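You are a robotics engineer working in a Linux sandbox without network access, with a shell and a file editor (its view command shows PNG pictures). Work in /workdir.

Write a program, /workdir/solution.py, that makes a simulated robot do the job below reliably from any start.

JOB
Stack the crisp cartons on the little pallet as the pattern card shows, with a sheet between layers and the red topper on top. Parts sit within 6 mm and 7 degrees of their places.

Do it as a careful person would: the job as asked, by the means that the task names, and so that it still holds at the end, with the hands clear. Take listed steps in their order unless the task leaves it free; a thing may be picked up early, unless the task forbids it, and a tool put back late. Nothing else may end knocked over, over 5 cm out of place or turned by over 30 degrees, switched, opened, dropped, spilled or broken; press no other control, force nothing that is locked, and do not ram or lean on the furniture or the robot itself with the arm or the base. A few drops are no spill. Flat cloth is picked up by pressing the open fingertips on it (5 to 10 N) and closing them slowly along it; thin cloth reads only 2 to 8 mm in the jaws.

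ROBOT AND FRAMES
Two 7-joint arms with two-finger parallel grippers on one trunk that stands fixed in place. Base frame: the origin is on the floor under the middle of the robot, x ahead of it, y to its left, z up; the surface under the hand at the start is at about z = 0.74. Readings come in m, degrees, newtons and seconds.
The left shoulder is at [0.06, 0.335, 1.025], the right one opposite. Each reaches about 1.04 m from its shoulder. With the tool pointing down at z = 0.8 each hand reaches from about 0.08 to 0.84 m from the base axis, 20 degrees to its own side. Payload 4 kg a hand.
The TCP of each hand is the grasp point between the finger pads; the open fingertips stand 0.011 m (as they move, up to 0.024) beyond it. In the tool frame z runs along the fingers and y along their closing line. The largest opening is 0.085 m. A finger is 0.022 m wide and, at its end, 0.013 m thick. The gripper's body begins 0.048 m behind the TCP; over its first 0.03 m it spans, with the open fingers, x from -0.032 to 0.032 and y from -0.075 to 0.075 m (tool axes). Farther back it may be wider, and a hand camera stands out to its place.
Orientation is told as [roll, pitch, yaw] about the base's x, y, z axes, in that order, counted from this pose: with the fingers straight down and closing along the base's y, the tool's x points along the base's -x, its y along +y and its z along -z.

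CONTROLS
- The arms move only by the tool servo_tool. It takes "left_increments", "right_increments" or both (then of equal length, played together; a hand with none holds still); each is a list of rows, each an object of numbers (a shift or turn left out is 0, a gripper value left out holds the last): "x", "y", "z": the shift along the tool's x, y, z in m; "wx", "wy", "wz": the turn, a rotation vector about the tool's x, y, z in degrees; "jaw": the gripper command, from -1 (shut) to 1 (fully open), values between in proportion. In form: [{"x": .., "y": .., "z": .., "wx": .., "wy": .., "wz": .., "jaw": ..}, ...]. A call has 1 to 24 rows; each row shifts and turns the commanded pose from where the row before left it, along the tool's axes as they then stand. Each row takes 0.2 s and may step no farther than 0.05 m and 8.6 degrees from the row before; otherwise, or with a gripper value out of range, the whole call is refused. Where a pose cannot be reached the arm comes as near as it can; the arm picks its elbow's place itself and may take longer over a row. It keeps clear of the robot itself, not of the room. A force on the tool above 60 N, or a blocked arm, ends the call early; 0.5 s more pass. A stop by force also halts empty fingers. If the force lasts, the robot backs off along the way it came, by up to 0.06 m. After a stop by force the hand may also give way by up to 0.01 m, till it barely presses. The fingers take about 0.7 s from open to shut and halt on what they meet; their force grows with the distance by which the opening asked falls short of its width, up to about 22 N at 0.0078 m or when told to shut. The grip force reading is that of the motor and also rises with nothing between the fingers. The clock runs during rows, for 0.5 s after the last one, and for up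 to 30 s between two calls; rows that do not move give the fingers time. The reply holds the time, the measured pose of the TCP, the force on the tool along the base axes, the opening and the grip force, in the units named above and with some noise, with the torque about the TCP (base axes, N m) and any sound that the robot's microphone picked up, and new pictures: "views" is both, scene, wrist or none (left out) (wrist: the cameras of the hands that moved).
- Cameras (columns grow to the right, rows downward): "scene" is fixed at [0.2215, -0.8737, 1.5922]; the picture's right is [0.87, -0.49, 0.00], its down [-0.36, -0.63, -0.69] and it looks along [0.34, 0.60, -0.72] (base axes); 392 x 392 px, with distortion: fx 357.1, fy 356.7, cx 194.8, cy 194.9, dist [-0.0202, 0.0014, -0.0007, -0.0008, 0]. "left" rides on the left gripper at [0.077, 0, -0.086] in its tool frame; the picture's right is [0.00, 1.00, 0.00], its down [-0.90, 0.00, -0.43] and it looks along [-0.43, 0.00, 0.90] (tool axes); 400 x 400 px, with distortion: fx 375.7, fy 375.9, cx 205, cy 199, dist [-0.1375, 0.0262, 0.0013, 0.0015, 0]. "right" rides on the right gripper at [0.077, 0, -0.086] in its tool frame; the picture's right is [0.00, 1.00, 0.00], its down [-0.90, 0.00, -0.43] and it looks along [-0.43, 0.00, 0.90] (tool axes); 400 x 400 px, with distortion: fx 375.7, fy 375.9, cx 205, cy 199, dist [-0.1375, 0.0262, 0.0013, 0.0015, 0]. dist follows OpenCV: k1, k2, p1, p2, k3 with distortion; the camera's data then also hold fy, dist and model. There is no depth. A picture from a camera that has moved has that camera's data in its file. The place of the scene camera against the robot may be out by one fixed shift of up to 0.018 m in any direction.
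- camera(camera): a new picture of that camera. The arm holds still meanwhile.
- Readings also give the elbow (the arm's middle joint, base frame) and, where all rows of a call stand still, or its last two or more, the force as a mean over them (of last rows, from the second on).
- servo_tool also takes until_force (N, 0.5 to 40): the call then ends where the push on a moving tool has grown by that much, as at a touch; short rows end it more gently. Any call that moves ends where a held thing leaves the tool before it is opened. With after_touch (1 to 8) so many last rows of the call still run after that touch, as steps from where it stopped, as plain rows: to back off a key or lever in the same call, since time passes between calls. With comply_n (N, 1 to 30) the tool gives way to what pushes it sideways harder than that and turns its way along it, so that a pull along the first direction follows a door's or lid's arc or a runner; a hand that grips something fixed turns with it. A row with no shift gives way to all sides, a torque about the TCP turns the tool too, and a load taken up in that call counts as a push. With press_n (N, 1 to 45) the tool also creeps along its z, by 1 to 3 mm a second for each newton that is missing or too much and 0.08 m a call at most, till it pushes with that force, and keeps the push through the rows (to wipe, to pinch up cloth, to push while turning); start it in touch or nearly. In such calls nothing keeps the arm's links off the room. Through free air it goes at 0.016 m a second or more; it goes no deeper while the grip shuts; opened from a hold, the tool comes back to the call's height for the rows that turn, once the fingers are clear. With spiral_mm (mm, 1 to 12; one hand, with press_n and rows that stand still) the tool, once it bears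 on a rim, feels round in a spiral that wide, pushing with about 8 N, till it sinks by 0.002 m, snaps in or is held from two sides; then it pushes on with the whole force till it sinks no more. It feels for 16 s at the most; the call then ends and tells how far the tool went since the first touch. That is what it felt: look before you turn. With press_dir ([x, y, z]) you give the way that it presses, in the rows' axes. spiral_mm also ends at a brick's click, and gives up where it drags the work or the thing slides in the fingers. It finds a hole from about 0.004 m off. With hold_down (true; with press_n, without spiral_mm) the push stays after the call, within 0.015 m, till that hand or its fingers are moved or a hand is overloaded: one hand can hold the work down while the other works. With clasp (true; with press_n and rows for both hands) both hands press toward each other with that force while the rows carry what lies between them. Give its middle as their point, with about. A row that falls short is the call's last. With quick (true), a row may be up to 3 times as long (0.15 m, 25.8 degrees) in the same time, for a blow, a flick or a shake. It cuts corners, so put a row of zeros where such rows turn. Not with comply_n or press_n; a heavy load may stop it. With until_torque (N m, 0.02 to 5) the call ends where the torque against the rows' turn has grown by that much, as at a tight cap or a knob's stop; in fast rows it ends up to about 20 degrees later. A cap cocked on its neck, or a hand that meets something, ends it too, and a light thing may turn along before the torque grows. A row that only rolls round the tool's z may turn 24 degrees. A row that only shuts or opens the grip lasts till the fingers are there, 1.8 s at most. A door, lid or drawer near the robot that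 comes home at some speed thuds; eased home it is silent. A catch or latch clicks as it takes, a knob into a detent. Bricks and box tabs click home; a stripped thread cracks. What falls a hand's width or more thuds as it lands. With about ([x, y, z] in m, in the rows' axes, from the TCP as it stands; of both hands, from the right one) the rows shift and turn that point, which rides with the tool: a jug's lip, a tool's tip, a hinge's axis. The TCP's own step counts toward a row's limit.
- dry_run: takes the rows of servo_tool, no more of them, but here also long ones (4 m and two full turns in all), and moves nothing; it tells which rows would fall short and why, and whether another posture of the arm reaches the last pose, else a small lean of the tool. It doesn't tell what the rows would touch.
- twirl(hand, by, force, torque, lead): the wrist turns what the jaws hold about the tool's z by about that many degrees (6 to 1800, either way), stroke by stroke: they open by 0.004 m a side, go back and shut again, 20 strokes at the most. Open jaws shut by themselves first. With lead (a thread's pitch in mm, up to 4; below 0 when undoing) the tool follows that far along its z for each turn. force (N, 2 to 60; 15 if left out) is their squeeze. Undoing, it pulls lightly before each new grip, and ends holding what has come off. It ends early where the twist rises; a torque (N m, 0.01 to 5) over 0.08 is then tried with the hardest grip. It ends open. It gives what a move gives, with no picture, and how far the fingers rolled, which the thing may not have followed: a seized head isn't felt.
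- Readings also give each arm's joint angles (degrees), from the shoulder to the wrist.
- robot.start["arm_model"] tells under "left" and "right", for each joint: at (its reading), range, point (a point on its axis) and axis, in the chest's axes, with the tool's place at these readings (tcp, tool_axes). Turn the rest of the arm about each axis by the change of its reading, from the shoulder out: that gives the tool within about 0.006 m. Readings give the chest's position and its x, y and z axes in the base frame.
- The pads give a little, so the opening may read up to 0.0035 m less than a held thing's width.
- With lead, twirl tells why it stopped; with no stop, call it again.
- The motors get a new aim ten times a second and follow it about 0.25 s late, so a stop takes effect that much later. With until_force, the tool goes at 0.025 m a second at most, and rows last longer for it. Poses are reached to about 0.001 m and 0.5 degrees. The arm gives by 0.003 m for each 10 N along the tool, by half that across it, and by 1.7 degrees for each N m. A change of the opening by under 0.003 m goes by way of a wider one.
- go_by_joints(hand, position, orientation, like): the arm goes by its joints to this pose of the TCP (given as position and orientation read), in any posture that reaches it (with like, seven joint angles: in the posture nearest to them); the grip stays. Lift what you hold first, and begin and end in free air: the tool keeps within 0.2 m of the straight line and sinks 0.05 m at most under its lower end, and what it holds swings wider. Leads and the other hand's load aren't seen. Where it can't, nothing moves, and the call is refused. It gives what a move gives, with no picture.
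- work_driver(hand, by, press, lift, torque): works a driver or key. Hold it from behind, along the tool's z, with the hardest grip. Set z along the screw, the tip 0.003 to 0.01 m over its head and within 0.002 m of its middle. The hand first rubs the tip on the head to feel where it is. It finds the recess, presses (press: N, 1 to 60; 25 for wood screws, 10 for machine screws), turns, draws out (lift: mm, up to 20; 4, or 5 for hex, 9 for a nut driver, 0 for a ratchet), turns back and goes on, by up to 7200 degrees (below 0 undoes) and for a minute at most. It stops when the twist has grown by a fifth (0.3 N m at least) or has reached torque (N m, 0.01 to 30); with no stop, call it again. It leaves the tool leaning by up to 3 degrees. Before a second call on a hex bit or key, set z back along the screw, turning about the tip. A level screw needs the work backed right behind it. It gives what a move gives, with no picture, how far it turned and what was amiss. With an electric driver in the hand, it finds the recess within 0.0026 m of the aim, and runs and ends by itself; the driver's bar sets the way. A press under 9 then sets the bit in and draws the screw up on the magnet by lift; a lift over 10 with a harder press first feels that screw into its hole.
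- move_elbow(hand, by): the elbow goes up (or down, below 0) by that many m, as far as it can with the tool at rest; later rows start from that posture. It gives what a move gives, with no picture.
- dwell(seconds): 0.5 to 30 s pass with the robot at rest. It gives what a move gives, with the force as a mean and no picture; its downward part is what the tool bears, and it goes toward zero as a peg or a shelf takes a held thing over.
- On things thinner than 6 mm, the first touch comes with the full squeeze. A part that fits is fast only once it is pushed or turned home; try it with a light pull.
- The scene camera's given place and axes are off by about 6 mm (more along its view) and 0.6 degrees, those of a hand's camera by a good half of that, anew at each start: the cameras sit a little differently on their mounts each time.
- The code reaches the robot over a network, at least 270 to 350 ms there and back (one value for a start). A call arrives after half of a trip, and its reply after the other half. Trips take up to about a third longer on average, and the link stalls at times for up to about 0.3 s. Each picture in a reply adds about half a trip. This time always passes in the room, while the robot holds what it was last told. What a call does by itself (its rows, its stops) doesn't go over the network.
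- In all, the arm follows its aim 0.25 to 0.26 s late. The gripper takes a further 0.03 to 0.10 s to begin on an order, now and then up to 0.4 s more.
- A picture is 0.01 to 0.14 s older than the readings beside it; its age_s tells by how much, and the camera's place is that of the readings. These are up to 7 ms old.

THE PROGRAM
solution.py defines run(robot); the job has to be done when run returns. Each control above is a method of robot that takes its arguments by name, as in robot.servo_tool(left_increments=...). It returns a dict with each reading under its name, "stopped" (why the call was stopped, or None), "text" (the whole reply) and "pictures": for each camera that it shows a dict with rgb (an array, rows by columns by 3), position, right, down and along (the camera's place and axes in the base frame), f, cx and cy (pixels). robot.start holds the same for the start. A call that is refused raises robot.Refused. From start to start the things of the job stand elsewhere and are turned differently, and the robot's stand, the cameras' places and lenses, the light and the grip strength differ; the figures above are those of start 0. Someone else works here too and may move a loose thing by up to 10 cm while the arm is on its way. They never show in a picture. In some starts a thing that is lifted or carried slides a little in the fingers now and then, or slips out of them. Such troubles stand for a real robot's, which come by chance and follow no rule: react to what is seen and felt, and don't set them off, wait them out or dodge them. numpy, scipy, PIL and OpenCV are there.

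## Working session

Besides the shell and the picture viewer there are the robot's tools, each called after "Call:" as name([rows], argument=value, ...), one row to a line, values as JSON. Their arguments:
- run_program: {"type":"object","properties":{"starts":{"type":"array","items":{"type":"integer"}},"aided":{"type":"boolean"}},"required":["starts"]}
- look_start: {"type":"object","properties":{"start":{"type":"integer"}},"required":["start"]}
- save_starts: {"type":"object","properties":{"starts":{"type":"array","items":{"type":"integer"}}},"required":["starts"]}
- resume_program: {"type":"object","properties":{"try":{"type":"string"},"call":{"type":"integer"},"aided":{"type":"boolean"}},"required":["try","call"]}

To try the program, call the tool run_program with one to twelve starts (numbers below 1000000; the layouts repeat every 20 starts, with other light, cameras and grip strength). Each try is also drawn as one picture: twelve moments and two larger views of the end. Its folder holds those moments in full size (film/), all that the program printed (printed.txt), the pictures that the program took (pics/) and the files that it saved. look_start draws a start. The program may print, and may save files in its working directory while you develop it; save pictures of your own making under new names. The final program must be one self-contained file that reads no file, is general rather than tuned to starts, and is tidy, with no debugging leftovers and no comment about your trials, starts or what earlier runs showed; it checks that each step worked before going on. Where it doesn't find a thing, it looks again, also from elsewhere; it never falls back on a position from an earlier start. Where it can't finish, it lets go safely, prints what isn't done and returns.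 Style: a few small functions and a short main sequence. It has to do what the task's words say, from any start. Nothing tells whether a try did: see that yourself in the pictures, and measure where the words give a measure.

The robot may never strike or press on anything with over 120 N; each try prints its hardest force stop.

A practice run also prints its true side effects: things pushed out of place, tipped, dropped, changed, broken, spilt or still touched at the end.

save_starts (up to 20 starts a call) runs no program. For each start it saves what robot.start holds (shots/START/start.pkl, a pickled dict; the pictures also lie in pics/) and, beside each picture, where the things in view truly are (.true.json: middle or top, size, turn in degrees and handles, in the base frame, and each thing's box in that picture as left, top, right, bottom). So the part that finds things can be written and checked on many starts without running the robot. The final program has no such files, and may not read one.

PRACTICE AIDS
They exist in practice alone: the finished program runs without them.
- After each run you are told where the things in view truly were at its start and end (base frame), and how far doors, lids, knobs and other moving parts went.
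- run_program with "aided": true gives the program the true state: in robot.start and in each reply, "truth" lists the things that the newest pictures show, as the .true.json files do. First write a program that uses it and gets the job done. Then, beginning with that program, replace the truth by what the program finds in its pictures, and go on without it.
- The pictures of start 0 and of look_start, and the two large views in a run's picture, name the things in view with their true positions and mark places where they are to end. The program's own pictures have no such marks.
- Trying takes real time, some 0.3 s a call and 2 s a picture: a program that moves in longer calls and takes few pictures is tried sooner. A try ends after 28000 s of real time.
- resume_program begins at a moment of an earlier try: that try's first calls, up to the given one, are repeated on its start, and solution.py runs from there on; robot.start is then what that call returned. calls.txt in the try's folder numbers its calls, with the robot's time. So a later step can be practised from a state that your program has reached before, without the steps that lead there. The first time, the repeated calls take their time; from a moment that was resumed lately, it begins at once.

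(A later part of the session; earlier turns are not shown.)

```bash
cd /workdir && cat src/d_job.py
```

```text
# ---------------------------------------------------------------- the bench

STOCK = {"pallet": 1, **dict.fromkeys(COLOURS, 4), "sheet": 2, "topper": 1}
# The share of its edges that the pictures must bear out for a new find.
FOUND = {"sheet": 0.63, "topper": 0.6, "pallet": 0.7, **dict.fromkeys(COLOURS, 0.7)}
# Places of the TCP (x, y, yaw) from which the hands look over the bench.
LOOKOUTS = {"right": ((0.55, -0.15, -90), (0.55, -0.42, -90), (0.48, -0.50, -180),
                      (0.50, -0.20, -180), (0.42, -0.55, -270), (0.58, -0.33, -270)),
            "left": ((0.45, 0.00, 90), (0.58, 0.15, 90), (0.55, 0.26, 180),
                     (0.48, 0.05, 180), (0.41, 0.32, 270), (0.57, 0.15, 270))}


class Unfinished(Exception):
    """The job can't go on."""


class Bench:
    """The two arms and what is known about the things."""

    def __init__(self, robot):
        self.right, self.left = self.arms = Arm(robot, "right"), Arm(robot, "left")
        self.built, self.loose = [], []
        self.level = TABLE

    @property
    def things(self):
        return self.built + self.loose

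    def of(self, kind):
        return [thing for thing in self.loose if thing.kind == kind]

    def park(self, arm):
        if np.linalg.norm((arm.tool - arm.home)[:3, 3]) > 0.05:
            try:
                arm.move(*arm.route(arm.home, self.things))
            finally:
                arm.unwind()

    def travel(self, arm, goal):
        """Brings the hand to the goal, or as near over it as is clear."""
        self.park(self.left if arm is self.right else self.right)
        arm.move(*arm.route(goal, [thing for thing in self.things if thing is not arm.load]))

    def look_from(self, arm, x, y, z, yaw):
        self.travel(arm, frame(x, y, z, yaw=yaw) @ FINGERS_DOWN)
        return arm.look()

    def look_over(self, attempt):
        views = []
        for arm in self.arms:
            arm.set_fingers(OPEN)
            outward = attempt * arm.sign
            views += [self.look_from(arm, x - 0.015 * attempt, y + 0.05 * outward, 1.10 + 0.02 * attempt, yaw + 15 * outward)
                      for x, y, yaw in LOOKOUTS[arm.side]]
        return views

    def look_closely(self, arm, x, y, z):
        arm.set_fingers(OPEN)
        return [self.look_from(arm, x, y - 0.04 * side, z + 0.17, 90 * side) for side in (-1, 1)]

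    def rough_finds(self, kind, views, count):
        """Guesses at where things of this kind are, on the table or on the stack."""
        if kind == "pallet":
            return guesses(kind, frame(z=TABLE + PALLET_HEIGHT), TABLE + PALLET_HEIGHT, views, [], count)
        if kind == "sheet":
            found = guesses(kind, frame(z=TABLE + 0.085, roll=90), TABLE + 0.125, views, self.things, count + 1)
            return found + guesses(kind, frame(z=self.level + SHEET[2] / 2), self.level + SHEET[2], views, self.things, 1)
        found = []
        for floor in {TABLE, max(TABLE, self.level - SKIRT * (kind == "topper"))}:
            if kind == "topper":
                plates = guesses(kind, frame(z=floor), floor + TOPPER_PLATE, views, self.things, 1)
                found += [Thing(kind, plate.pose @ frame(yaw=yaw)) for plate in plates for yaw in (0, 90)]
            else:
                found += guesses(kind, frame(z=floor + CARTON[2] / 2), floor + CARTON[2], views, self.things, count)
        return found

    def missing(self):
        return {kind: count - sum(thing.kind == kind for thing in self.things)
                for kind, count in STOCK.items() if sum(thing.kind == kind for thing in self.things) < count}

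    def has_room_for(self, find):
        """Whether a new find is clear of the known things, and not within the stack."""
        buried = (self.built and np.abs(find.place - self.built[0].place)[:2].max() < 0.085
                  and find.edges()[:, 2].max() < self.level)
        return not buried and not any(overlap(thing, find) for thing in self.things)

    def update(self, views):
        """Keeps the loose things that the pictures bear out, and finds the missing ones."""
        things = self.things
        self.loose = [thing for thing in self.loose if still_there(thing, views, things)]
        for kind, count in self.missing().items():
            finds = [(locate(find, views, [thing for thing in self.things if not overlap(thing, find)]), find)
                     for find in self.rough_finds(kind, views, count + 2)]
            if self.built and sum(share > 0.88 and self.has_room_for(find) for share, find in finds) < count:
                finds += [(share - 0.1, find) for share, find in strays(kind, views[-12:], self.things, 4)]
            for share, find in sorted(finds, key=lambda pair: -pair[0]):
                if kind in self.missing() and share > FOUND[kind] and self.has_room_for(find):
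                    face_up(find, views, self.things)
                    self.loose.append(find)

    def first_look(self):
        """Finds the things and, with the surest of them, the error of the cameras' mounts."""
        for arm in self.arms:
            arm.unwind()
        views = self.look_over(0)
        cameras = [arm.camera for arm in self.arms]
        for _ in range(3):
            cartons = [find for colour in COLOURS for find in self.rough_finds(colour, views, 4)]
            for camera in cameras:
                aim(camera, cartons, views)
        self.loose = cartons
        fit(cartons, views, reaches=(6, 6, 5, 5, 4, 4, 3, 2, 2), cameras=cameras)
        self.survey(views)
        if not self.of("pallet"):
            raise Unfinished("the pallet wasn't found")
        pallet = self.of("pallet")[0]
        views += self.look_closely(self.left, *pallet.place + (0, 0.25, 0.02))
        views += self.look_closely(self.right, *pallet.place)
        sure = [thing for thing in self.loose if thing.kind in ("pallet", *COLOURS)]
        fit(sure, views, [thing for thing in self.loose if thing not in sure], (4, 3, 2, 2, 2), cameras=cameras)
        self.update(views)
        self.settle_level([pallet], pallet.place[2])
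        if "sheet" not in self.missing():
            x, y, _ = np.mean([sheet.place for sheet in self.of("sheet")], axis=0)
            self.built.append(Thing("rack", frame(x, y, TABLE, yaw=angles(self.of("sheet")[0].pose)[2])))
        return frame(*pallet.place, yaw=angles(pallet.pose)[2] % 180 - 90)

    def survey(self, views=None):
        """Looks over the whole bench, and again from elsewhere while something is missing."""
        views = views or self.look_over(0)
        self.update(views)
        for attempt in (1, 2):
            if self.missing():
                views += self.look_over(attempt)
                self.update(views)

    def settle_level(self, things, top):
        self.built += things
        self.loose = [thing for thing in self.loose if thing not in things]
        self.level = top


def overlap(one, other):
    core = other.place + (other.edges() - other.place) * (0.85 if other.kind in COLOURS else 1)
    return np.linalg.norm(one.place - other.place) < 0.03 or np.mean(distance(core, one.boxes()) < -0.003) > 0.05


# ---------------------------------------------------------------- handling

SEATED = 0.6    # the misfit up to which a part counts as in its place


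def misfit(thing, place):
    """How far the thing is from its place, as a share of what is allowed."""
    error = inv(place) @ thing.pose
    period = 90 if thing.kind == "sheet" else 180
    turns = (angles(error) + (180, 180, period / 2)) % (360, 360, period) - (180, 180, period / 2)
    return max(np.linalg.norm(error[:3, 3]) / 0.006, np.abs(turns).max() / 7)


def centred(grip, meant):
    """The grip as the fingers make it: they leave only shifts and a turn in their own plane."""
    error = inv(meant) @ grip
    return meant @ frame(x=error[0, 3], z=error[2, 3], pitch=angles(error)[1])


def pick_up(bench, plan):
    arm, thing, expected = plan.arm, plan.thing, plan.thing.pose
    thing.tried.append(plan.grip)
    bench.travel(arm, backed(grip_tool(thing, plan.grip), HOVER))
    arm.set_fingers(OPEN)
    if not still_there(thing, [arm.look()], bench.things) or misfit(thing, expected) > 1.5:
        raise Mishap(f"the {thing.kind} part isn't where it was")
    arm.set_fingers(plan.opening)
    tool = grip_tool(thing, plan.grip)
    arm.settle(backed(tool, HOVER), backed(tool, 0.04))
    if arm.feel(tool, 4) > 0.005:
        arm.move(backed(arm.tool, HOVER))
        raise Mishap(f"the fingers landed on something at the {thing.kind} part")
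    arm.set_fingers(max(0, plan.grip.width - (0.0044 if thing.kind in COLOURS else 0.006)))
    arm.grip = centred(inv(thing.pose) @ arm.tool, plan.grip.pose)
    arm.taken = arm.look(), arm.tool @ inv(arm.grip)
    if not arm.holds or not sits_well(plan, bench.things):
        let_go(arm, plan.opening)
        raise Mishap(f"the {thing.kind} part wasn't gripped as meant")
    arm.load = thing


def sits_well(plan, things):
    """Whether the opening and the picture show the thing in the fingers about as it should be."""
    thing, (view, pose) = plan.thing, plan.arm.taken
    if thing.kind == "sheet" or has_fallen(thing):
        return True
    seen, others = Thing(thing.kind, pose), [other for other in things if other is not thing]
    share = locate(seen, [view], others, gripped, (0.04, 0.002, 0.006, 0.03))
    return (share > 0.35 and abs((inv(pose) @ seen.pose)[0, 3]) < 0.007
            and plan.arm.opening < plan.grip.width + 0.005)


def check_grip(arm):
    """Sees how the load sits in the fingers now; it may have slid."""
    view, thing = arm.look(), arm.load
    seen = Thing(thing.kind, thing.pose)
    follow, least = (follow_slide, 0.85) if thing.kind in COLOURS else (follow_edges, 0.7)
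    if follow(seen, *arm.taken, view) < least:
        raise Mishap(f"the {thing.kind} part has slid far in the fingers")
    arm.grip = centred(inv(seen.pose) @ arm.tool, arm.grip)
    thing.pose = arm.tool @ inv(arm.grip)


def let_go(arm, opening):
    arm.load = None
    arm.set_fingers(opening)
    arm.move(backed(arm.tool, HOVER + 0.01))


def lower(arm, place, rim):
    """Lowers the load till it stands; where it meets a rim, tries a little to each side."""
    for x, y in ((0, 0), (1, 1), (-1, -1), (1, -1), (-1, 1)):
        goal = shifted(place, 0.002 * x, 0.002 * y)
        check_grip(arm)
        arm.settle(shifted(goal @ arm.grip, z=rim + 0.006))
        if arm.feel(shifted(goal @ arm.grip, z=-0.025), 2.5) < 0.031:
            return
        arm.move(shifted(goal @ arm.grip, z=rim + 0.012))
    raise Mishap(f"the {arm.load.kind} part doesn't go down into its place")


def release(bench, plan):
    """Lets go of the thing and sees that it stays there."""
    arm, thing = plan.arm, plan.thing
    let_go(arm, plan.grip.width + RELEASE)
    thing.pose = plan.place
    arm.set_fingers(OPEN)
    if not still_there(thing, [arm.look()], bench.things):
        raise Mishap(f"the {thing.kind} part isn't where it was set down")


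def put_on_stack(bench, plan):
    arm, thing, place = plan.arm, plan.thing, plan.place
    rim = SKIRT * (thing.kind == "topper")
    bench.travel(arm, shifted(place @ arm.grip, z=rim + 0.03))
    check_grip(arm)
    if place_room(plan, arm.grip, bench.things) < 0:
        raise Mishap(f"the {thing.kind} part has slid too far to be set down here")
    arm.settle(shifted(place @ arm.grip, z=thing.place[2] - place[2, 3]))
    if arm.feel(shifted(place @ arm.grip, z=rim + 0.012), 3) > 0.005:
        raise Mishap(f"the {thing.kind} part landed on something")
    lower(arm, place, rim)
    release(bench, plan)


def put_on_table(bench, plan):
    arm, tool = plan.arm, plan.place @ plan.arm.grip
    bench.travel(arm, shifted(tool, z=0.03))
    arm.settle(shifted(tool, z=plan.thing.place[2] - plan.place[2, 3]))
    if not 0 < arm.feel(shifted(tool, z=-0.025), 2.5) < 0.025 + SAG:
        raise Mishap(f"the {plan.thing.kind} part doesn't come down on the table")
    release(bench, plan)


def carry(put, bench, plan):
    """Brings a thing to its place; if it can't be set down there, back to where it was."""
    origin = plan.thing.pose
    pick_up(bench, plan)
    try:
        put(bench, plan)
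        plan.thing.tried = []
    finally:
        if plan.arm.load:
            put_on_table(bench, plan._replace(place=origin))


def stack(bench, plan):
    carry(put_on_stack, bench, plan)


def set_aside(bench, plan):
    carry(put_on_table, bench, plan)


def push(bench, arm, opening, start, end):
    """Comes down beside a thing and pushes it, with the flank of the fingers."""
    bench.travel(arm, shifted(start, z=0.05))
    arm.set_fingers(opening)
    arm.settle(shifted(start, z=max(0.02, TABLE + 0.095 - start[2, 3])))
    if arm.feel(start, 2) < 0.003:
        arm.feel(end, 3)
        back = (start - end)[:3, 3]
        arm.move(shifted(arm.tool, *0.008 * back / np.linalg.norm(back)))
    arm.move(shifted(arm.tool, z=0.05))


def shove(bench, plan):
    push(bench, plan.arm, plan.opening, grip_tool(plan.thing, plan.grip), plan.place @ plan.grip.pose)
    plan.thing.pose = plan.place
    if not still_there(plan.thing, bench.look_closely(plan.arm, *plan.thing.place + (0, 0, 0.05)), bench.things):
        raise Mishap(f"the {plan.thing.kind} part isn't where it was pushed to")


def find_on_stack(bench, sheet):
    views = bench.look_closely(bench.right, *bench.built[0].place[:2], bench.level)
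    if locate(sheet, views, bench.things, spread=(0.04, 0.04, 0.5)) < FOUND["sheet"]:
        raise Mishap("the sheet isn't on the stack")


def lay_sheet(bench, plan):
    """Lays a sheet on the stack, far edge first, and draws the finger from under the near one."""
    arm, sheet, normal = plan.arm, plan.thing, plan.thing.pose[:3, 2]
    x, y, _ = bench.built[0].place
    pick_up(bench, plan)
    lifted = shifted(arm.tool, *0.055 * (normal * normal[2] + (0, 0, 1)))
    if stands_up(plan.thing):
        arm.move(lifted, shifted(lifted, *(x + 0.13, y - 0.04, 1.09) - lifted[:3, 3]))
    else:
        arm.move(lifted)
    tool = plan.place @ arm.grip
    bench.travel(arm, tool)
    arm.settle(shifted(tool, z=0.025))
    arm.feel(tool, 2)
    arm.load = None
    arm.set_fingers(OPEN)
    arm.feel(shifted(arm.tool, z=-0.025), 3)
    arm.move(shifted(arm.tool, y=-0.05), shifted(arm.tool, y=-0.06, z=0.10))
    sheet.pose = shifted(bench.built[0].pose, y=-0.025, z=bench.level + SHEET[2] / 2 - bench.built[0].place[2])
    find_on_stack(bench, sheet)


def square_sheet(bench, sheet, place):
    """Pushes the edge that sticks out most till it is flush with the cartons."""
    arm = bench.right
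    sides = [frame(*place[:3, 3], yaw=angles(place)[2] + yaw) for yaw in (0, 90, 180, 270)]
    out, side = max(((apply(inv(side), sheet.edges())[:, 0].max(), side) for side in sides), key=lambda pair: pair[0])
    start, flush = (side @ frame(x=edge + 0.011, z=fingertip(OPEN) - 0.008) for edge in (out + 0.008, SHEET[0] / 2 + 0.001))
    turn = min((frame(yaw=yaw) @ FINGERS_DOWN for yaw in (0, 180)), key=lambda turn: arm.strain(start @ turn) + (turn[0, 0] > 0) * 0.1)
    push(bench, arm, OPEN, start @ turn, flush @ turn)
    find_on_stack(bench, sheet)


def set_down(arm):
    """Lowers whatever the hand still holds onto what is under it, and lets go."""
    if arm.load:
        arm.feel(shifted(arm.tool, z=TABLE + 0.03 - arm.tool[2, 3]), 3)
        let_go(arm, OPEN)


def recover(bench):
    for arm in bench.arms:
        set_down(arm)
        bench.park(arm)
    bench.survey()


# ---------------------------------------------------------------- choosing the next move

UPRIGHT = [frame(z=TABLE + CARTON[2] / 2, yaw=yaw) for yaw in (0, 90, 180, 270)]
# On either end, with the top looking at the robot or to a side.
ON_END = [frame(z=TABLE + CARTON[0] / 2, pitch=90, yaw=yaw) @ frame(yaw=end) for yaw in (90, 180, 270) for end in (0, 180)]


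def has_fallen(thing):
    return thing.kind in COLOURS and thing.pose[2, 2] < 0.995


def stands_up(sheet):
    return abs(sheet.pose[2, 2]) < 0.2


def first(options):
    return next(filter(None, options), None)


def stacking(bench, candidates, places):
    """The best way to fill the first of the places that leaves the others easy to reach."""
    costs = np.array([[least_strain(bench.arms, thing, place) for place in places[1:]] for thing in candidates])
    picks = []
    for i, thing in enumerate(candidates):
        rest = np.delete(costs, i, axis=0)
        later = rest[linear_sum_assignment(rest)].sum()
        picks += [pick._replace(cost=pick.cost + later)
                  for pick in pickups(bench.arms, thing, grips(thing.kind, True), bench.things)]
    return best_plan(picks, [places[0], places[0] @ frame(yaw=180)], bench.things, stack)


def laying(bench, sheets, places):
    """The best way to bring the first sheet aslant over the stack, its far edge a little short of its place."""
    sheet = sheets[0]
    aslant = places[0] @ frame(0, SHEET[1] / 2 - 0.022, 0.006, roll=-25) @ frame(y=-SHEET[1] / 2)
    places = [aslant @ frame(roll=roll, yaw=yaw) for roll in (0, 180) for yaw in (0, 90, 180, 270)]
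    return first(best_plan(pickups([bench.right], sheet, grips("sheet", plain), bench.things), places, bench.things, lay_sheet)
                 for plain in (stands_up(sheet), False))


def moves_aside(bench, carton, lies):
    """Ways to stand the carton on free parts of the table, those nearest to the pallet first."""
    x, y, _ = bench.built[0].place
    picks = pickups(bench.arms, carton, grips(carton.kind, False), bench.things)
    for aside, ahead, side in itertools.product(np.arange(0.2, 0.56, 0.05), np.arange(-0.06, 0.19, 0.06), (1, -1)):
        places = [shifted(lie, x + ahead, y + side * aside) for lie in lies]
        places = [place for place in places if thing_room(carton, place, bench.things) > 0.025]
        yield best_plan(picks, places, bench.things, set_aside)


def shoves(bench, carton):
    """Ways to push a carton that is hemmed in along its length."""
    for length, yaw in itertools.product((0.04, 0.07, 0.10), (0, 180)):
        ahead = frame(*carton.place[:2], TABLE + 0.054, yaw=angles(carton.pose)[2] + yaw)
        behind = [inv(carton.pose) @ ahead @ frame(x=-CARTON[0] / 2 - 0.017, yaw=turn) @ FINGERS_DOWN for turn in (0, 180)]
        place = shifted(carton.pose, *length * ahead[:3, 0])
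        x, y, _ = place[:3, 3] - bench.built[0].place
        if carton.place[2] < TABLE + 0.036 and -0.13 < x < 0.23 and abs(y) < 0.56:
            picks = pickups(bench.arms, carton, [Grip(0, pose, 0.005, 0) for pose in behind], bench.things, [RELEASE])
            yield best_plan(picks, [place], bench.things, shove)


def leading_to(goal, plans):
    """The first of these plans after which the goal can be planned."""
    for plan in itertools.islice(filter(None, plans), 6):
        before, plan.thing.pose = plan.thing.pose, plan.place
        possible, plan.thing.pose = goal(), before
        if possible:
            return plan
    return None


def righting(bench, carton):
    """A way to stand a fallen carton upright, or else on its end, from where that can be done."""
    def upright():
        return first(moves_aside(bench, carton, UPRIGHT))
    return upright() or leading_to(upright, moves_aside(bench, carton, ON_END))


def making_room(bench, goal, spots):
    """A move of a carton near these spots after which the goal can be planned."""
    def nearness(thing):
        return np.linalg.norm(thing.place - spots, axis=1).min()
    cartons = sorted((thing for thing in bench.loose if thing.kind in COLOURS and nearness(thing) < 0.16), key=nearness)
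    return (first(leading_to(goal, moves_aside(bench, carton, UPRIGHT)) for carton in cartons)
            or first(leading_to(goal, shoves(bench, carton)) for carton in cartons))


def next_move(bench, candidates, places):
    """Rights a fallen carton, or else brings a part to the first of the places; makes room if need be."""
    goals = [(partial(righting, bench, thing), [thing.place]) for thing in bench.loose if has_fallen(thing)]
    standing = [thing for thing in candidates if not has_fallen(thing)]
    bring = laying if candidates[0].kind == "sheet" else stacking
    goals.append((partial(bring, bench, standing, places), [places[0][:3, 3], *(thing.place for thing in standing)]))
    return first(goal() or making_room(bench, goal, spots) for goal, spots in goals)


# ---------------------------------------------------------------- the job

def pattern(pallet):
    """The levels of the stack from the bottom up: kind, places and the height of the top."""
    base = pallet
    for colour, hand in LAYERS:
        if base is not pallet:
            yield "sheet", [shifted(base, z=SHEET[2] / 2)], base[2, 3] + SHEET[2]
            base = shifted(base, z=SHEET[2])
        yield colour, [base @ frame(yaw=hand * yaw) @ frame(PINWHEEL[1], hand * PINWHEEL[0], CARTON[2] / 2, yaw=90)
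                       for yaw in (0, 90, 180, 270)], base[2, 3] + CARTON[2]
        base = shifted(base, z=CARTON[2])
    yield "topper", [base @ frame(z=-SKIRT, yaw=90)], base[2, 3] - SKIRT + TOPPER_HEIGHT


def seated_at(bench, kind, places):
    return [thing for thing in bench.of(kind) if min(misfit(thing, place) for place in places) < SEATED]


def next_step(bench, kind, places, top):
    """Brings one part of this level. Gives True once a look from above shows all in their places."""
    seated = seated_at(bench, kind, places)
    empty = [place for place in places if all(misfit(thing, place) >= SEATED for thing in seated)]
    candidates = [thing for thing in bench.of(kind) if thing not in seated]
    if not empty:
        views = bench.look_closely(bench.right, *bench.built[0].place[:2], top - 0.02)
        if not all(still_there(thing, views, bench.things) for thing in seated):
            raise Mishap(f"a {kind} part isn't where it was set down")
        return seated_at(bench, kind, places) == seated
    if not candidates:
        raise Mishap(f"a {kind} part wasn't found")
    candidates.sort(key=lambda thing: np.linalg.norm(thing.place - empty[0][:3, 3]))
    if kind == "sheet" and abs(candidates[0].place[2] - empty[0][2, 3]) < 0.006 and candidates[0].pose[2, 2] > 0.99:
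        square_sheet(bench, candidates[0], empty[0])
        return False
    plan = next_move(bench, candidates, empty)
    if not plan:
        raise Mishap(f"no way was found to bring a {kind} part")
    plan.act(bench, plan)
    return False


def build_level(bench, kind, places, top):
    mishap = None
    for _ in range(len(places) + 16):
        try:
            if mishap:
                print("Looking again:", mishap)
                recover(bench)
            mishap = None
            if next_step(bench, kind, places, top):
                return bench.settle_level(seated_at(bench, kind, places), top)
        except Mishap as trouble:
            mishap = trouble
    raise Unfinished(f"the {kind} level and all above it; {mishap or 'it stays out of place'}")


def run(robot):
    bench = Bench(robot)
    try:
        for level in pattern(bench.first_look()):
            build_level(bench, *level)
        print("The stack is complete.")
    except (Unfinished, Mishap, robot.Refused) as reason:
        print("Not done:", reason)
    for arm in bench.arms:
        with suppress(Mishap, robot.Refused):
            set_down(arm)
            bench.park(arm)
```

```bash
cd /workdir && cat src/b_vision.py
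```

```text
# ---------------------------------------------------------------- seeing

# Hue, saturation and brightness (against the table's) after white balance.
TINTS = {"orange": ((9, 26), (0.30, 1), (0.2, 9)), "green": ((95, 190), (0.16, 1), (0.15, 9)),
         "blue": ((200, 235), (0.25, 1), (0.15, 9)), "band": ((150, 200), (0.16, 1), (0.15, 9)),
         "topper": ((-12, 8), (0.40, 1), (0.2, 9)), "sheet": ((23, 34), (0.34, 0.58), (0.2, 1.15)),
         "pallet": ((27, 50), (0.12, 0.42), (0.85, 9))}
EDGE_CONTRAST = 3.0
STILL_THERE = 0.58                         # the share of a known thing's edges that must be borne out
BLANK = 0.05                               # the busyness under which a surface bears no print
SLIDE = (0.025, 0.002, 0.03, 0, 0.5, 0)    # how far a held thing is followed (m and radians)
BENCH = ((0.12, 0.82), (-0.85, 0.55))      # the part of the table that is searched
CELL = 0.003
FINGER_ROW = 300                           # below it, the open fingers take up much of the picture


class Camera:
    """What is learnt about a hand camera: the error of its mount and its colour of grey."""

    def __init__(self):
        self.mount = np.eye(4)
        self.greys = []

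    def learn_grey(self, rgb):
        pixels = rgb[:240:4, ::4].reshape(-1, 3) + 1.0
        top = pixels.max(1)
        grey = pixels[(pixels.min(1) > 0.5 * top) & (top > 110) & (top < 254)]
        if len(self.greys) < 8 and len(grey) > 500:
            self.greys.append(np.median(grey, axis=0))

    @property
    def grey(self):
        return np.median(self.greys, axis=0) if self.greys else np.full(3, 190.0)


class View:
    """One picture of a hand camera."""

    def __init__(self, picture, camera, tool, opening):
        self.camera, self.tool, self.lens = camera, tool, picture
        self.rgb = cv2.GaussianBlur(np.float32(picture["rgb"]), (0, 0), 0.7)
        self.given = frame(*picture["position"])
        self.given[:3, :3] = np.transpose([picture[axis] for axis in ("right", "down", "along")])
        self.fingers = boxes_at(tool, finger_shape(opening))
        self.masks = {}
        camera.learn_grey(self.rgb)

    @property
    def pose(self):
        return self.given @ self.camera.mount

    def project(self, points):
        local = apply(inv(self.pose), points)
        depth = np.maximum(local[..., 2], 1e-3)
        x, y = np.clip(local[..., 0] / depth, -1.2, 1.2), np.clip(local[..., 1] / depth, -1.2, 1.2)
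        k1, k2, p1, p2, k3 = self.lens["dist"]
        r2 = x * x + y * y
        radial = 1 + r2 * (k1 + r2 * (k2 + r2 * k3))
        u = x * radial + 2 * p1 * x * y + p2 * (r2 + 2 * x * x)
        v = y * radial + 2 * p2 * x * y + p1 * (r2 + 2 * y * y)
        return np.stack([self.lens["f"] * u + self.lens["cx"],
                         self.lens["fy"] * v + self.lens["cy"]], -1)

    def shows(self, points, obstacles=()):
        pixels, eye = self.project(points), self.pose[:3, 3]
        seen = ((pixels > 4) & (pixels < np.array(self.rgb.shape[1::-1]) - 5)).all(1)
        low = seen & (pixels[:, 1] > self.lens["cy"])
        seen[low] = ~hidden(eye, 2 * points[low] - eye, self.fingers, 0.001)
        seen[seen] = ~hidden(eye, points[seen], obstacles, 0.0007)
        return seen

    def tinted(self, name):
        hsv = cv2.cvtColor(np.float32(self.rgb / self.camera.grey), cv2.COLOR_RGB2HSV)
        hsv[..., 0] = (hsv[..., 0] + 30) % 360 - 30
        low, high = np.transpose(TINTS[name])
        return ((hsv >= low) & (hsv <= high)).all(-1)

    def mask(self, kind):
        """Where the picture has this kind's colour; a carton's print counts as carton."""
        if kind not in self.masks:
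            mask = self.tinted(kind)
            if kind in COLOURS:
                mask = ndimage.binary_closing(np.pad(mask | self.tinted("band"), 3, "edge"),
                                              iterations=2)[3:-3, 3:-3]
                mask = ndimage.binary_fill_holes(mask)
            self.masks[kind] = np.float32(mask)
        return self.masks[kind]


def sample(image, pixels):
    flat = np.float32(pixels).reshape(-1, 2)
    padded = np.pad(flat, ((0, 512 - len(flat) % 512), (0, 0))).reshape(-1, 512, 2)
    values = cv2.remap(image, padded, None, cv2.INTER_LINEAR, borderMode=cv2.BORDER_REPLICATE)
    return values.reshape(-1, *image.shape[2:])[:len(flat)].reshape(*pixels.shape[:-1], *image.shape[2:])


def visible_edges(thing, view, obstacles):
    middles, spans, faces = EDGES[thing.kind]
    rays = apply(inv(thing.pose), view.pose[:3, 3]) - middles
    middles, spans = apply(thing.pose, middles), spans @ thing.pose[:3, :3].T
    keep = view.shows(middles) & ((rays * faces).max(1) > 0.07 * np.linalg.norm(rays, axis=1))
    if thing.kind == "sheet":
        keep &= middles[:, 2] > TABLE + RACK_HEIGHT
    keep[keep] = ~hidden(view.pose[:3, 3], middles[keep], thing.boxes(), -0.0002)
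    for end in (-0.35, 0.35):
        keep[keep] = view.shows((middles + end * spans)[keep], obstacles)
    keep &= np.linalg.norm(view.project(middles + spans) - view.project(middles), axis=1) > 3
    return middles[keep], spans[keep]


def edge_offsets(view, middles, spans, reach):
    """Normals of the edge pieces in the picture, and how far along them a real edge lies."""
    along = view.project(middles[:, None] + np.linspace(-0.35, 0.35, 5)[:, None] * spans[:, None])
    normals = (along[:, -1] - along[:, 0]) @ [[0, 1], [-1, 0]]
    normals /= np.linalg.norm(normals, axis=1, keepdims=True)
    steps = np.arange(-reach - 1, reach + 1.1, 0.5)
    profile = sample(view.rgb, along[:, :, None] + steps[:, None] * normals[:, None, None]).mean(1)
    slope = np.linalg.norm(profile[:, 2:] - profile[:, :-2], axis=-1)
    before, here, after, steps = slope[:, :-2], slope[:, 1:-1], slope[:, 2:], steps[2:-2]
    peaks = (here >= before) & (here > after) & (here > EDGE_CONTRAST)
    best = (np.arange(len(here)), (peaks * np.sqrt(here) * np.exp(-(steps / reach) ** 2)).argmax(1))
    fine = (after - before)[best] / np.maximum((2 * here - before - after)[best], 1e-6)
    return normals, np.where(peaks[best], steps[best[1]] + 0.25 * fine, np.nan)


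def edge_equations(thing, view, obstacles, reach):
    """Offsets of the edges, and their change with a nudge of the thing and of the camera."""
    middles, spans = visible_edges(thing, view, obstacles)
    if len(middles) == 0:
        return np.zeros(0), np.zeros((0, 6)), np.zeros((0, 6))
    zoom = max(1, 0.25 / np.linalg.norm(view.pose[:3, 3] - thing.place))
    normals, offsets = edge_offsets(view, middles, spans, round(2 * reach * zoom) / 2)
    normals, offsets = normals / zoom, offsets / zoom
    moved = view.project(middles[:, None] + 1e-5 * np.eye(3)) - view.project(middles)[:, None]
    pull = np.einsum("nij,nj->ni", moved, normals) / 1e-5
    rates = []
    for pose in (thing.pose, view.pose):
        local = pull @ pose[:3, :3]
        rates.append(np.hstack([local, np.cross(apply(inv(pose), middles), local)]))
    return offsets, rates[0], -rates[1]


def resting(thing):
    """The nudges that keep a thing on its support: two shifts and a turn about the vertical."""
    axes = thing.pose[:3, :3]
    return np.transpose([[*axes[0], 0, 0, 0], [*axes[1], 0, 0, 0], [0, 0, 0, *axes[2]]])


def gripped(thing):
    """The nudges that the fingers leave to a held thing."""
    return np.eye(6)[:, [0, 1, 2, 4]]


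def free(thing):
    return np.eye(6)


def sideways(thing):
    """The shift by which the fingers give way."""
    return np.eye(6)[:, [1]]


def fit(things, views, others=(), reaches=(6, 4, 3, 2, 2), freedom=resting, cameras=()):
    """Move the things (and the cameras' mounts) till their edges match the pictures."""
    for reach in reaches:
        ways = [freedom(thing) for thing in things]
        starts = np.cumsum([0] + [way.shape[1] for way in ways] + [6] * len(cameras))
        rows, offsets = [], []
        for i, thing in enumerate(things):
            near = [other for other in [*things, *others]
                    if np.linalg.norm(other.place - thing.place) < 0.3]
            obstacles = boxes_of(near, but=thing)
            for view in views:
                offset, by_thing, by_camera = edge_equations(thing, view, obstacles, reach)
                row = np.zeros((len(offset), starts[-1]))
                row[:, starts[i]:starts[i + 1]] = by_thing @ ways[i]
                if view.camera in cameras:
                    first = starts[len(things) + cameras.index(view.camera)]
                    row[:, first:first + 6] = by_camera
                rows.append(row[np.isfinite(offset)])
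                offsets.append(offset[np.isfinite(offset)])
        step = np.split(robust_solve(np.vstack(rows), np.concatenate(offsets), reach / 4), starts[1:])
        for thing, way, part in zip(things, ways, step):
            thing.pose = nudged(thing.pose, way @ part)
        for camera, part in zip(cameras, step[len(things):]):
            camera.mount = nudged(camera.mount, part)


def silhouette(view, things):
    covered = np.zeros(view.rgb.shape[:2], np.float32)
    for thing in things:
        points = thing.edges()
        if view.shows(points).any():
            cv2.fillConvexPoly(covered, cv2.convexHull(np.int32(view.project(points) + 0.5)), 1)
    return covered


def aim(camera, cartons, views):
    """Turns the camera's mount till the cartons' outlines fall on their colours."""
    scores, reach = 0, 18
    for view, colour in itertools.product(views, COLOURS):
        if view.camera is camera:
            model = silhouette(view, [thing for thing in cartons if thing.kind == colour])
            scores += cv2.matchTemplate(view.mask(colour), model[reach:-reach, reach:-reach], cv2.TM_CCORR)
    down, right = np.subtract(np.unravel_index(scores.argmax(), scores.shape), reach) / views[0].lens["f"]
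    camera.mount = nudged(camera.mount, (0, 0, 0, down, -right, 0))


def robust_solve(rows, offsets, scale):
    step, damping = np.zeros(rows.shape[1]), 2000 * np.eye(rows.shape[1])
    for width in (4 * scale, 2 * scale, scale, scale):
        weighted = rows.T / (1 + ((offsets - rows @ step) / width) ** 2)
        step = np.linalg.solve(weighted @ rows + damping, weighted @ offsets)
    return step


def support(thing, views, others):
    """The visible edge pieces that the pictures bear out: their lead over the rest, and their share."""
    if thing.kind == "sheet" and len(views) > 1 and blankness(thing, views, others) < 0.25:
        return -np.inf, 0
    obstacles = boxes_of(others, but=thing)
    offsets = np.concatenate([edge_equations(thing, view, obstacles, 2.5)[0] for view in views])
    hits = np.sum(np.abs(np.nan_to_num(offsets, nan=9)) < 1.3)
    return 2 * hits - len(offsets), hits / max(len(offsets), 10)


def busyness(view, lines):
    """How much the colour changes from point to point along each of these lines."""
    shades = np.log(sample(view.rgb, view.project(lines)) + 10)
    return np.linalg.norm(np.diff(shades, axis=1), axis=-1).mean(1)


def blankness(sheet, views, others):
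    """The share of the sheet's face that is seen to be blank, less the share seen to bear print."""
    grid = np.meshgrid(np.linspace(-0.06, 0.06, 48), np.linspace(-0.06, 0.06, 7), 0)
    lines = apply(sheet.pose, np.stack(grid, -1).reshape(-1, 16, 3))
    obstacles, votes = boxes_of(others, but=sheet), np.zeros(len(lines))
    for view in views:
        ray = view.pose[:3, 3] - sheet.place
        seen = view.shows(lines[:, ::5].reshape(-1, 3), obstacles).reshape(-1, 4).all(1)
        votes += seen * np.sign(BLANK - busyness(view, lines)) * (ray @ sheet.pose[:3, 2]) ** 2 / (ray @ ray)
    return np.sign(votes).mean()


def edge_field(view):
    """How clearly the picture has an edge near each pixel, and which way (as a doubled angle)."""
    dx, dy = (cv2.Sobel(view.rgb, -1, *order) / 8 for order in ((1, 0), (0, 1)))
    field = np.dstack([(dx * dx - dy * dy).sum(-1), 2 * (dx * dy).sum(-1)])
    return cv2.GaussianBlur(field / ((dx * dx + dy * dy).sum(-1, keepdims=True) + 30), (0, 0), 2.5)


def after_nudges(thing, points, twists):
    """Where these points of the thing would be after each of the nudges."""
    return apply(thing.pose, points @ Rotation.from_rotvec(-twists[:, 3:]).as_matrix() + twists[:, None, :3])


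def edge_matches(thing, views, others, twists):
    """How well the thing's edges match the pictures after each of these nudges."""
    scores = np.zeros(len(twists))
    for view in views:
        middles, spans = visible_edges(thing, view, boxes_of(others, but=thing))
        if len(middles):
            ends = [apply(inv(thing.pose), middles + end * spans) for end in (0, 0.1)]
            here, ahead = (view.project(after_nudges(thing, end, twists)) for end in ends)
            across = 2 * np.arctan2(*np.moveaxis(ahead - here, -1, 0))
            field = sample(edge_field(view), here)
            scores += (field[..., 0] * np.cos(across) - field[..., 1] * np.sin(across)).sum(1)
    return scores


def locate(thing, views, others, freedom=resting, spread=(0.02, 0.02, 0.3)):
    """Fits the thing, if need be after a search round its supposed pose.

    Gives the share of its visible edges that the pictures bear out."""
    others = [other for other in others if other is not thing]

    def trial(pose):
        twin = Thing(thing.kind, pose)
        fit([twin], views, others, (4, 3, 2, 2), freedom)
        return *support(twin, views, others), twin.pose

    trials = [trial(thing.pose)]
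    if trials[0][0] < 22 or trials[0][1] < 0.85:
        nudges = np.random.default_rng(0).uniform(-1, 1, (12000 // len(views), len(spread)))
        twists = nudges * spread @ freedom(thing).T
        scores = edge_matches(thing, views, others, twists)
        for _ in range(6 if len(views) < 3 else 2):
            best = scores.argmax()
            trials.append(trial(nudged(thing.pose, twists[best])))
            scores[np.abs(nudges - nudges[best])[:, [0, -2, -1]].max(1) < 0.15] = -np.inf
    _, share, thing.pose = max(trials, key=lambda result: result[0])
    return share


def print_of(view, blur):
    """The picture's print, without slow changes of light and sheen."""
    return cv2.GaussianBlur(view.rgb, (0, 0), blur) - cv2.GaussianBlur(view.rgb, (0, 0), 3 * blur)


def follow_slide(thing, then, pose_then, now):
    """Moves a held thing till its print looks now as it did then. Gives how alike they are."""
    middle, size = thing.shape[-1]
    grid = np.meshgrid(np.linspace(-0.44, 0.44, 36), np.linspace(-0.37, 0.37, 16), 0.5)
    points = middle + np.stack(grid, -1).reshape(-1, 3) * size
    pixels = then.project(apply(pose_then, points))
    shown = np.maximum(pixels, now.project(apply(thing.pose, points)))[:, 1] < 350
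    points, pixels = points[shown], pixels[shown]
    random, centre = np.random.default_rng(0), points.mean(0)
    for scale in 0.6 ** np.arange(8):
        twists = random.uniform(-scale, scale, (5000 if scale == 1 else 500, 6)) * SLIDE
        twists[0] = 0
        twists[:, :3] += centre - Rotation.from_rotvec(twists[:, 3:]).apply(centre)
        known = sample(print_of(then, 2 + 7 * scale), pixels)
        seen = sample(print_of(now, 2 + 7 * scale), now.project(after_nudges(thing, points, twists)))
        known, seen = known - known.mean(0), seen - seen.mean(1, keepdims=True)
        alike = (known * seen).sum((1, 2)) / np.sqrt((known ** 2).sum() * (seen ** 2).sum((1, 2)) + 1)
        thing.pose = nudged(thing.pose, twists[alike.argmax()])
    return alike.max()


def follow_edges(thing, then, pose_then, now):
    """Moves a held thing without print as its edges have moved. Gives how well they fit now."""
    first = Thing(thing.kind, pose_then)
    locate(first, [then], [], gripped, (0.004, 0.003, 0.004, 0.03))
    bias = inv(pose_then) @ first.pose
    thing.pose = thing.pose @ bias
    fit([thing], [now], [], (8, 5), sideways)
    share = locate(thing, [now], [], gripped, (0.02, 0.001, 0.025, 0.3))
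    thing.pose = thing.pose @ inv(bias)
    return share


def bench_grid(height):
    xs, ys = (np.arange(low, high, CELL) for low, high in BENCH)
    return np.stack(np.meshgrid(xs, ys, [height], indexing="ij"), -1)[:, :, 0]


def colour_map(kind, views, height, others):
    """On a level plane over the bench: the share of the views that see this kind's colour."""
    grid = bench_grid(height)
    points = grid.reshape(-1, 3)
    votes, voters = np.zeros(len(points)), np.zeros(len(points))
    tall = [(at, half) for at, half in boxes_of(others)
            if at[2, 3] + np.abs(at[2, :3]) @ half > height + 0.01]
    for view in views:
        seen = view.shows(points, tall)
        votes[seen] += sample(view.mask(kind), view.project(points[seen]))
        voters += seen
    return np.float32((votes / (voters + 0.1)) ** 2).reshape(grid.shape[:2])


def outline_kernel(thing):
    """Positive on the thing's footprint, negative on a rim round it."""
    span = np.arange(-45, 46) * CELL
    points = np.stack(np.meshgrid(span, span, [0], indexing="ij"), -1)[:, :, 0]
    columns = [(shifted(at, z=-at[2, 3]), half + np.abs(at[2, :3])) for at, half in thing.boxes()]
    gap = distance(points, columns)
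    inside, rim = gap < CELL / 2, (gap >= CELL / 2) & (gap < 0.014)
    return np.float32(inside / inside.sum() - rim / rim.sum())


def guesses(kind, lie, height, views, others, count):
    """The likeliest places for a thing that lies like this, by its colour at this height."""
    colours, yaws = colour_map(kind, views, height, others), np.arange(0, 180, 5)
    scores = np.array([cv2.filter2D(colours, -1, outline_kernel(Thing(kind, frame(yaw=yaw) @ lie)),
                                    borderType=cv2.BORDER_CONSTANT) for yaw in yaws])
    best, found = scores.max(0), []
    best[distance(bench_grid(height), boxes_of(others)) < 0.002] = 0
    while len(found) < count and best.max() > 0.15:
        i, j = np.unravel_index(best.argmax(), best.shape)
        at = frame(BENCH[0][0] + i * CELL, BENCH[1][0] + j * CELL, yaw=yaws[scores[:, i, j].argmax()])
        found.append(Thing(kind, at @ lie))
        best[distance(bench_grid(height), found[-1].boxes()) < 0.024] = 0
    return found


def evidence(kind, view, others):
    """For each pixel: whether it speaks for a further thing of this kind, and how far one can see."""
    score = view.mask(kind) * (2 - 0.9 * silhouette(view, [other for other in others if other.kind == kind])) - 1
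    score[[0, -1]] = score[:, [0, -1]] = score[FINGER_ROW:] = 0
    depths = [np.where(silhouette(view, [other]), np.linalg.norm(other.place - view.pose[:3, 3]), 2) for other in others]
    return cv2.GaussianBlur(score, (0, 0), 1.5, borderType=cv2.BORDER_REPLICATE), np.float32(np.min(depths, 0))


def apparent_sizes(view, points, areas):
    rays = view.pose[:3, 3] - points
    return np.maximum((rays * areas).sum(-1), 0) / (rays * rays).sum(-1) ** 1.5


def coverage(thing, scored, obstacles, twists):
    """The sum of the pixels' scores within the thing's outline, after each of these nudges."""
    middle, size = thing.shape[0]
    patches, areas = box_faces(size, max(size) / 5)
    points = after_nudges(thing, patches + middle, twists)
    areas = after_nudges(thing, patches + middle + areas, twists) - points
    total = 10 * np.minimum(np.minimum(points[..., 2] - TABLE, distance(points, obstacles)).min(1), 0)
    for view, score, depth in scored:
        pixels = view.project(points)
        seen = np.linalg.norm(points - view.pose[:3, 3], axis=-1) < sample(depth, pixels)
        total += (apparent_sizes(view, points, areas) * sample(score, pixels) * seen).sum(1)
    return total


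def strays(kind, views, others, count):
    """The likeliest poses for a thing that has fallen and may lie in any way."""
    scored = [(view, *evidence(kind, view, others)) for view in views]
    grid = np.stack([bench_grid(height)[::4, ::4] for height in TABLE + np.arange(0.01, 0.26, 0.012)])
    seen = sum(sample(score, view.project(grid)) for view, score, _ in scored)
    likely = ndimage.gaussian_filter(np.maximum(seen, 0) * (distance(grid, boxes_of(others)) > 0), 2)
    for seed in range(count):
        thing = Thing(kind, frame(*grid.reshape(-1, 3)[likely.argmax()]))
        likely[np.linalg.norm(grid - thing.place, axis=-1) < 0.03] = 0
        near = [entry for entry in scored if entry[0].shows(thing.place + 0.05 * (np.eye(3) - 0.4)).any()]
        obstacles = boxes_of(other for other in others if np.linalg.norm(other.place - thing.place) < 0.17)
        best = differential_evolution(
            lambda twists: -coverage(thing, near, obstacles, twists.T), [(-0.06, 0.06)] * 3 + [(-1.7, 1.7)] * 3,
            maxiter=30, popsize=25, recombination=0.9, mutation=(0.3, 0.9), tol=0, polish=False,
            seed=seed, updating="deferred", vectorized=True)
        pose = nudged(thing.pose, best.x)
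        if pose[2, 2] < 0:
            pose = pose @ frame(z=2 * thing.shape[0][0][2], roll=180)
        for turn in (frame(), frame(roll=90) if kind in COLOURS else frame(yaw=90)):
            find = Thing(kind, pose @ turn)
            fit([find], views, others, (10, 8, 6, 5), free)
            yield locate(find, views, others, free, (0.008,) * 3 + (0.1,) * 3), find


def lettering(carton, views, others):
    """Above zero if the carton's bold name is where it should be: on its top and high on its sides."""
    along, across = np.linspace(-0.025, 0.025, 20)[:, None] * (1, 0, 0), np.linspace(-1, 1, 5)[:, None, None]
    strips = {1: np.vstack([0.005 * across + height for height in (0.0155, -0.0155)]) * (0, 0, 1),
              2: 0.015 * across * (0, 1, 0)}
    total = 0
    for view, axis, side in itertools.product(views, strips, (-1, 1)):
        normal = side * np.eye(3)[axis]
        lines = apply(carton.pose, along + strips[axis] + normal * CARTON / 2)
        ray = apply(inv(carton.pose), view.pose[:3, 3]) - normal * CARTON / 2
        facing = ray @ normal / np.linalg.norm(ray) - 0.3
        if facing > 0 and view.shows(lines.reshape(-1, 3), boxes_of(others, but=carton)).all():
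            busy = busyness(view, lines) + 0.001
            ratio = busy[:5].mean() / busy[5:].mean() if axis == 1 else (busy.mean() / BLANK) ** side
            total += np.log(ratio) * (facing / (ray @ ray)) ** 2
    return total


def still_there(thing, views, others):
    """Whether the pictures bear out a known thing; its pose is brought up to date."""
    found = locate(thing, views, others) > STILL_THERE
    if found:
        face_up(thing, views, others)
    return found


def face_up(thing, views, others):
    """A carton's outline doesn't tell its top from its bottom; its print does."""
    if thing.kind in COLOURS and lettering(thing, views, others) < -1:
        thing.pose = thing.pose @ frame(roll=180)
```

```bash
cd /workdir && cat wrap.py build.py lg.sh cl.py ed.py
```

```text
# ================================================================ development only
import pickle, time, warnings
warnings.simplefilter('ignore')
np.set_printoptions(precision=1, suppress=True, linewidth=200)
MAX_MISHAPS, MAX_CLOCK, VIEW_CAP = 5, 2200, 20
LOG, STATE = [], {"truth": [], "clock": 0, "n": 0, "t0": time.time()}


CHAOS, STOP = None, 'False'
RNG = None


def chaos(plan):
    STATE["drop"] = None
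    if CHAOS is None:
        return False
    kind = plan.thing.kind
    count = STATE.setdefault("drops", [])
    if plan.act.__name__ != 'set_aside' and eval(CHAOS):
        count.append(kind)
        return True


class Spy:
    def __init__(self, robot):
        self.robot, self.start, self.Refused = robot, robot.start, robot.Refused

    def __getattr__(self, name):
        def call(**k):
            key = next((x for x in k if x.endswith("_increments")), None)
            if STATE.get("drop") is not None and name == "servo_tool" and len(k[key]) > 2:
                rows = [dict(x) for x in k[key]]
                if STATE["drop"] < len(rows):
                    rows[STATE["drop"]]["jaw"] = min(1, 2 * (STATE["width"] + 0.022) / OPEN - 1)
                    rows = (rows + [{"x": 0}] * 3)[:min(23, STATE["drop"] + 3)]
                    k[key] = rows + [{"jaw": 2 * STATE["asked"] / OPEN - 1}]
                    say("  !! test drop in row", STATE["drop"])
                    STATE["drop"] = None
                else:
                    STATE["drop"] -= len(rows)
            r = getattr(self.robot, name)(**k)
            STATE["n"] += 1
            STATE["clock"] = r.get("clock", STATE["clock"])
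            if r.get("pictures"):
                STATE["truth"] = r.get("truth", [])
            LOG.append((STATE["n"], name, k, r))
            side = "left" if "left_increments" in k or k.get("hand") == "left" else "right"
            if (r.get("stopped") and "as much as" not in r["stopped"]) or r.get("heard"):
                say("  !!", side, r.get("stopped"), r.get("heard"), r[side + "_position"], r[side + "_grip_width"])
            j = r.get(side + "_joint angles")
            if name == "go_by_joints":
                say("  by joints", side, j)
            if j and STATE["n"] > STATE.get("warned", -99) + 20 and (j[1] < 0 or abs(j[0]) > 120 or abs(j[2]) > 150 or abs(j[6]) > 172 or j[3] > 143):
                STATE["warned"] = STATE["n"]
                say("  joints", side, j, r[side + "_position"])
            return r
        return call


def say(*a):
    LINES.append(" ".join(map(str, ("[%d %.0fs]" % (STATE["n"], STATE["clock"]), *a))))
    if str(a[0]).startswith(("Look", "Not", "The", "end", "  !!")):
        real_print(LINES[-1][:150])


LINES, real_print, print = [], print, say


def true_error(thing):
    def kind(t):
        w = t["name"].split()
        return w[0] if w[-1] == "carton" else w[-1]
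    c = [t for t in STATE["truth"] if kind(t) == thing.kind]
    if not c:
        return None
    t = min(c, key=lambda t: np.linalg.norm(thing.place - t["centre"]))
    p = apply(thing.pose, (0, 0, {"topper": TOPPER_HEIGHT / 2, "pallet": -0.016}.get(thing.kind, 0)))
    per = 90 if thing.kind == "sheet" else 180
    return np.r_[(p - t["centre"]) * 1e3, (angles(thing.pose)[2] - t["yaw"] + per / 2) % per - per / 2, t["tilt"]]


def traced():
    g = globals()
    real = dict(g)

    def locate_(thing, views, others, freedom=resting, **k):
        before = thing.pose
        share = real["locate"](thing, views, others, freedom, **k) if "spread" not in k or True else 0
        if len(views) <= 2:
            e = inv(before) @ thing.pose
            say("   locate", thing.kind, freedom.__name__, "%.2f" % share, "moved", e[:3, 3] * 1e3, angles(e), "err", true_error(thing))
            LOG.append((STATE["n"], "locate", dict(kind=thing.kind, before=before, after=thing.pose, share=share, free=freedom.__name__,
                        others=[(o.kind, o.pose) for o in others if o is not thing], n=len(views), mount=views[0].camera.mount, grey=views[0].camera.grey), None))
        return share
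    g["locate"] = lambda thing, views, others, freedom=resting, spread=None: locate_(thing, views, others, freedom, **({"spread": spread} if spread else {}))

    def pick_up_(bench, plan):
        say("pick", plan.thing.kind, plan.arm.side, "cost %.1f" % plan.cost, plan.thing.place * 1e3, "->", plan.place[:3, 3] * 1e3, plan.act.__name__, "grip", plan.grip.cost, plan.grip.slant, angles(grip_tool(plan.thing, plan.grip) @ FINGERS_DOWN), angles(plan.place @ plan.grip.pose @ FINGERS_DOWN), plan.opening)
        real["pick_up"](bench, plan)
        if chaos(plan):
            STATE["drop"] = int(RNG.integers(3, 8) if plan.thing.kind == "sheet" else RNG.integers(3, 15))
            STATE["width"], STATE["asked"] = plan.arm.opening, plan.arm.asked
        say("   held", plan.arm.opening, plan.arm.reading[plan.arm.side + "_gripper_force"])
    g["pick_up"] = pick_up_

    def let_go_(arm, opening):
        STATE["drop"] = None
        real["let_go"](arm, opening)
    g["let_go"] = let_go_

    def follow_(thing, then, pose_then, now):
        before = thing.pose
        alike = real["follow_slide"](thing, then, pose_then, now)
        e = inv(before) @ thing.pose
        say("   follow", thing.kind, "%.2f" % alike, "moved", e[:3, 3] * 1e3, angles(e), "err", true_error(thing))
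        LOG.append((STATE["n"], "follow", dict(kind=thing.kind, before=before, after=thing.pose, then=pose_then, mount=now.camera.mount, grey=now.camera.grey), None))
        return alike
    g["follow_slide"] = follow_

    def shove_(bench, plan):
        say("shove", plan.thing.kind, plan.arm.side, plan.thing.place * 1e3, "->", plan.place[:3, 3] * 1e3)
        real["shove"](bench, plan)
    shove_.__name__ = "shove"
    g["shove"] = shove_

    def move_(bench, candidates, places):
        t0 = time.time()
        LOG.append((STATE["n"], "state", dict(built=[(t.kind, t.pose) for t in bench.built], loose=[(t.kind, t.pose) for t in bench.loose], level=bench.level), None))
        plan = real["next_move"](bench, candidates, places)
        say("planned in %.0f s" % (time.time() - t0))
        return plan
    g["next_move"] = move_

    def sits_(plan, things):
        ok = real["sits_well"](plan, things)
        thing, pose = plan.thing, plan.arm.taken[1]
        say("   sits", thing.kind, ok, "err", true_error(Thing(thing.kind, pose)))
        return ok
    g["sits_well"] = sits_

    def recover_(bench):
        STATE["mishaps"] = STATE.get("mishaps", 0) + 1
        if STATE["mishaps"] > MAX_MISHAPS or STATE["clock"] > MAX_CLOCK:
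            raise Unfinished("development cap")
        real["recover"](bench)
    g["recover"] = recover_

    update = Bench.update

    def update_(self, views):
        update(self, views)
        if self.missing() and len(views) > VIEW_CAP and self.built:
            raise Unfinished("development cap: %s" % self.missing())
        say("update: missing", self.missing(), " ".join("%s%d,%d,%d/%d%s" % (t.kind[0], *t.place * 1e3, angles(t.pose)[2], "" if t.pose[2, 2] > .999 else "T%d" % np.degrees(np.arccos(t.pose[2, 2]))) for t in self.loose) if self.missing() or self.built else "",
            [(a.camera.mount[:3, 3] * 1e3, angles(a.camera.mount)) for a in self.arms] if not self.built else "")
    Bench.update = update_

    level = Bench.settle_level

    def level_(self, things, top):
        say("LEVEL done", things[0].kind, [true_error(t) for t in things], "real %.0f" % (time.time() - STATE["t0"]))
        level(self, things, top)
        if eval(STOP):
            raise Unfinished("development stop")
    Bench.settle_level = level_


real_run = run


def run(robot):
    global RNG, SEED
    SEED = int(robot.start['pictures']['scene']['rgb'].sum())
    RNG = np.random.default_rng(SEED)
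    traced()
    try:
        real_run(Spy(robot))
    finally:
        pickle.dump(LOG, open("log.pkl", "wb"))
        open("full.txt", "w").write("\n".join(LINES))
        say("end, real %.0f" % (time.time() - STATE["t0"]))
import glob,sys
s=''.join(open(f).read() for f in sorted(glob.glob('/workdir/src/[a-z]_*.py')))
if 'dev' in sys.argv: s+=open('/workdir/wrap.py').read()+''.join('\n'+a for a in sys.argv[2:])+'\n'
open('/workdir/solution.py','w').write(s); compile(s,'solution.py','exec'); print(s.count('\n'),'lines')
# lg.sh RUN START FROM TO : log lines between call numbers
awk -v a=$3 -v b=$4 '{n=substr($1,2)+0; if(n>=a&&n<=b)print}' runs/$1_start$2/full.txt | sed -E 's/ s[0-9,-]+,825\/[0-9T-]+//g; s/ +/ /g' | grep -v "planned in [0-9] s" | cut -c1-${5:-190}
import pickle,sys
d='runs/%s_start%s'%tuple(sys.argv[1:3]); a,b=map(int,sys.argv[3:5])
for n,name,k,r in pickle.load(open(d+'/log.pkl','rb')):
    if r and a<=n<=b:
        h='left' if 'left_increments' in k or k.get('hand')=='left' else 'right'
        print(n,h[0],len(k.get(h+'_increments',[])),k.get('until_force',''),[round(x*1e3) for x in r[h+'_position']],[round(x) for x in r[h+'_orientation']],round(r[h+'_grip_width']*1e3),[round(x) for x in r[h+'_force']],'J',[round(x) for x in r[h+'_joint angles']],(r['stopped'] or '')[:40],r.get('heard') or '', r['text'][:0] if 'short' not in r['text'] and 'reach' not in r['text'] else [l for l in r['text'].split('\n') if 'short' in l or 'reach' in l][0][:110])
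def sub(f,a,b,n=1):
    s=open(f).read(); assert s.count(a)>=1,(f,a); open(f,'w').write(s.replace(a,b) if n==0 else s.replace(a,b,n))
def between(f,a,b,new):
    s=open(f).read(); i=s.index(a); j=s.index(b,i) if b else len(s); open(f,'w').write(s[:i]+new+s[j:])
A,B,C,D=['/workdir/src/'+x for x in('a_geom.py','b_vision.py','c_motion.py','d_job.py')]
W='/workdir/wrap.py'
```

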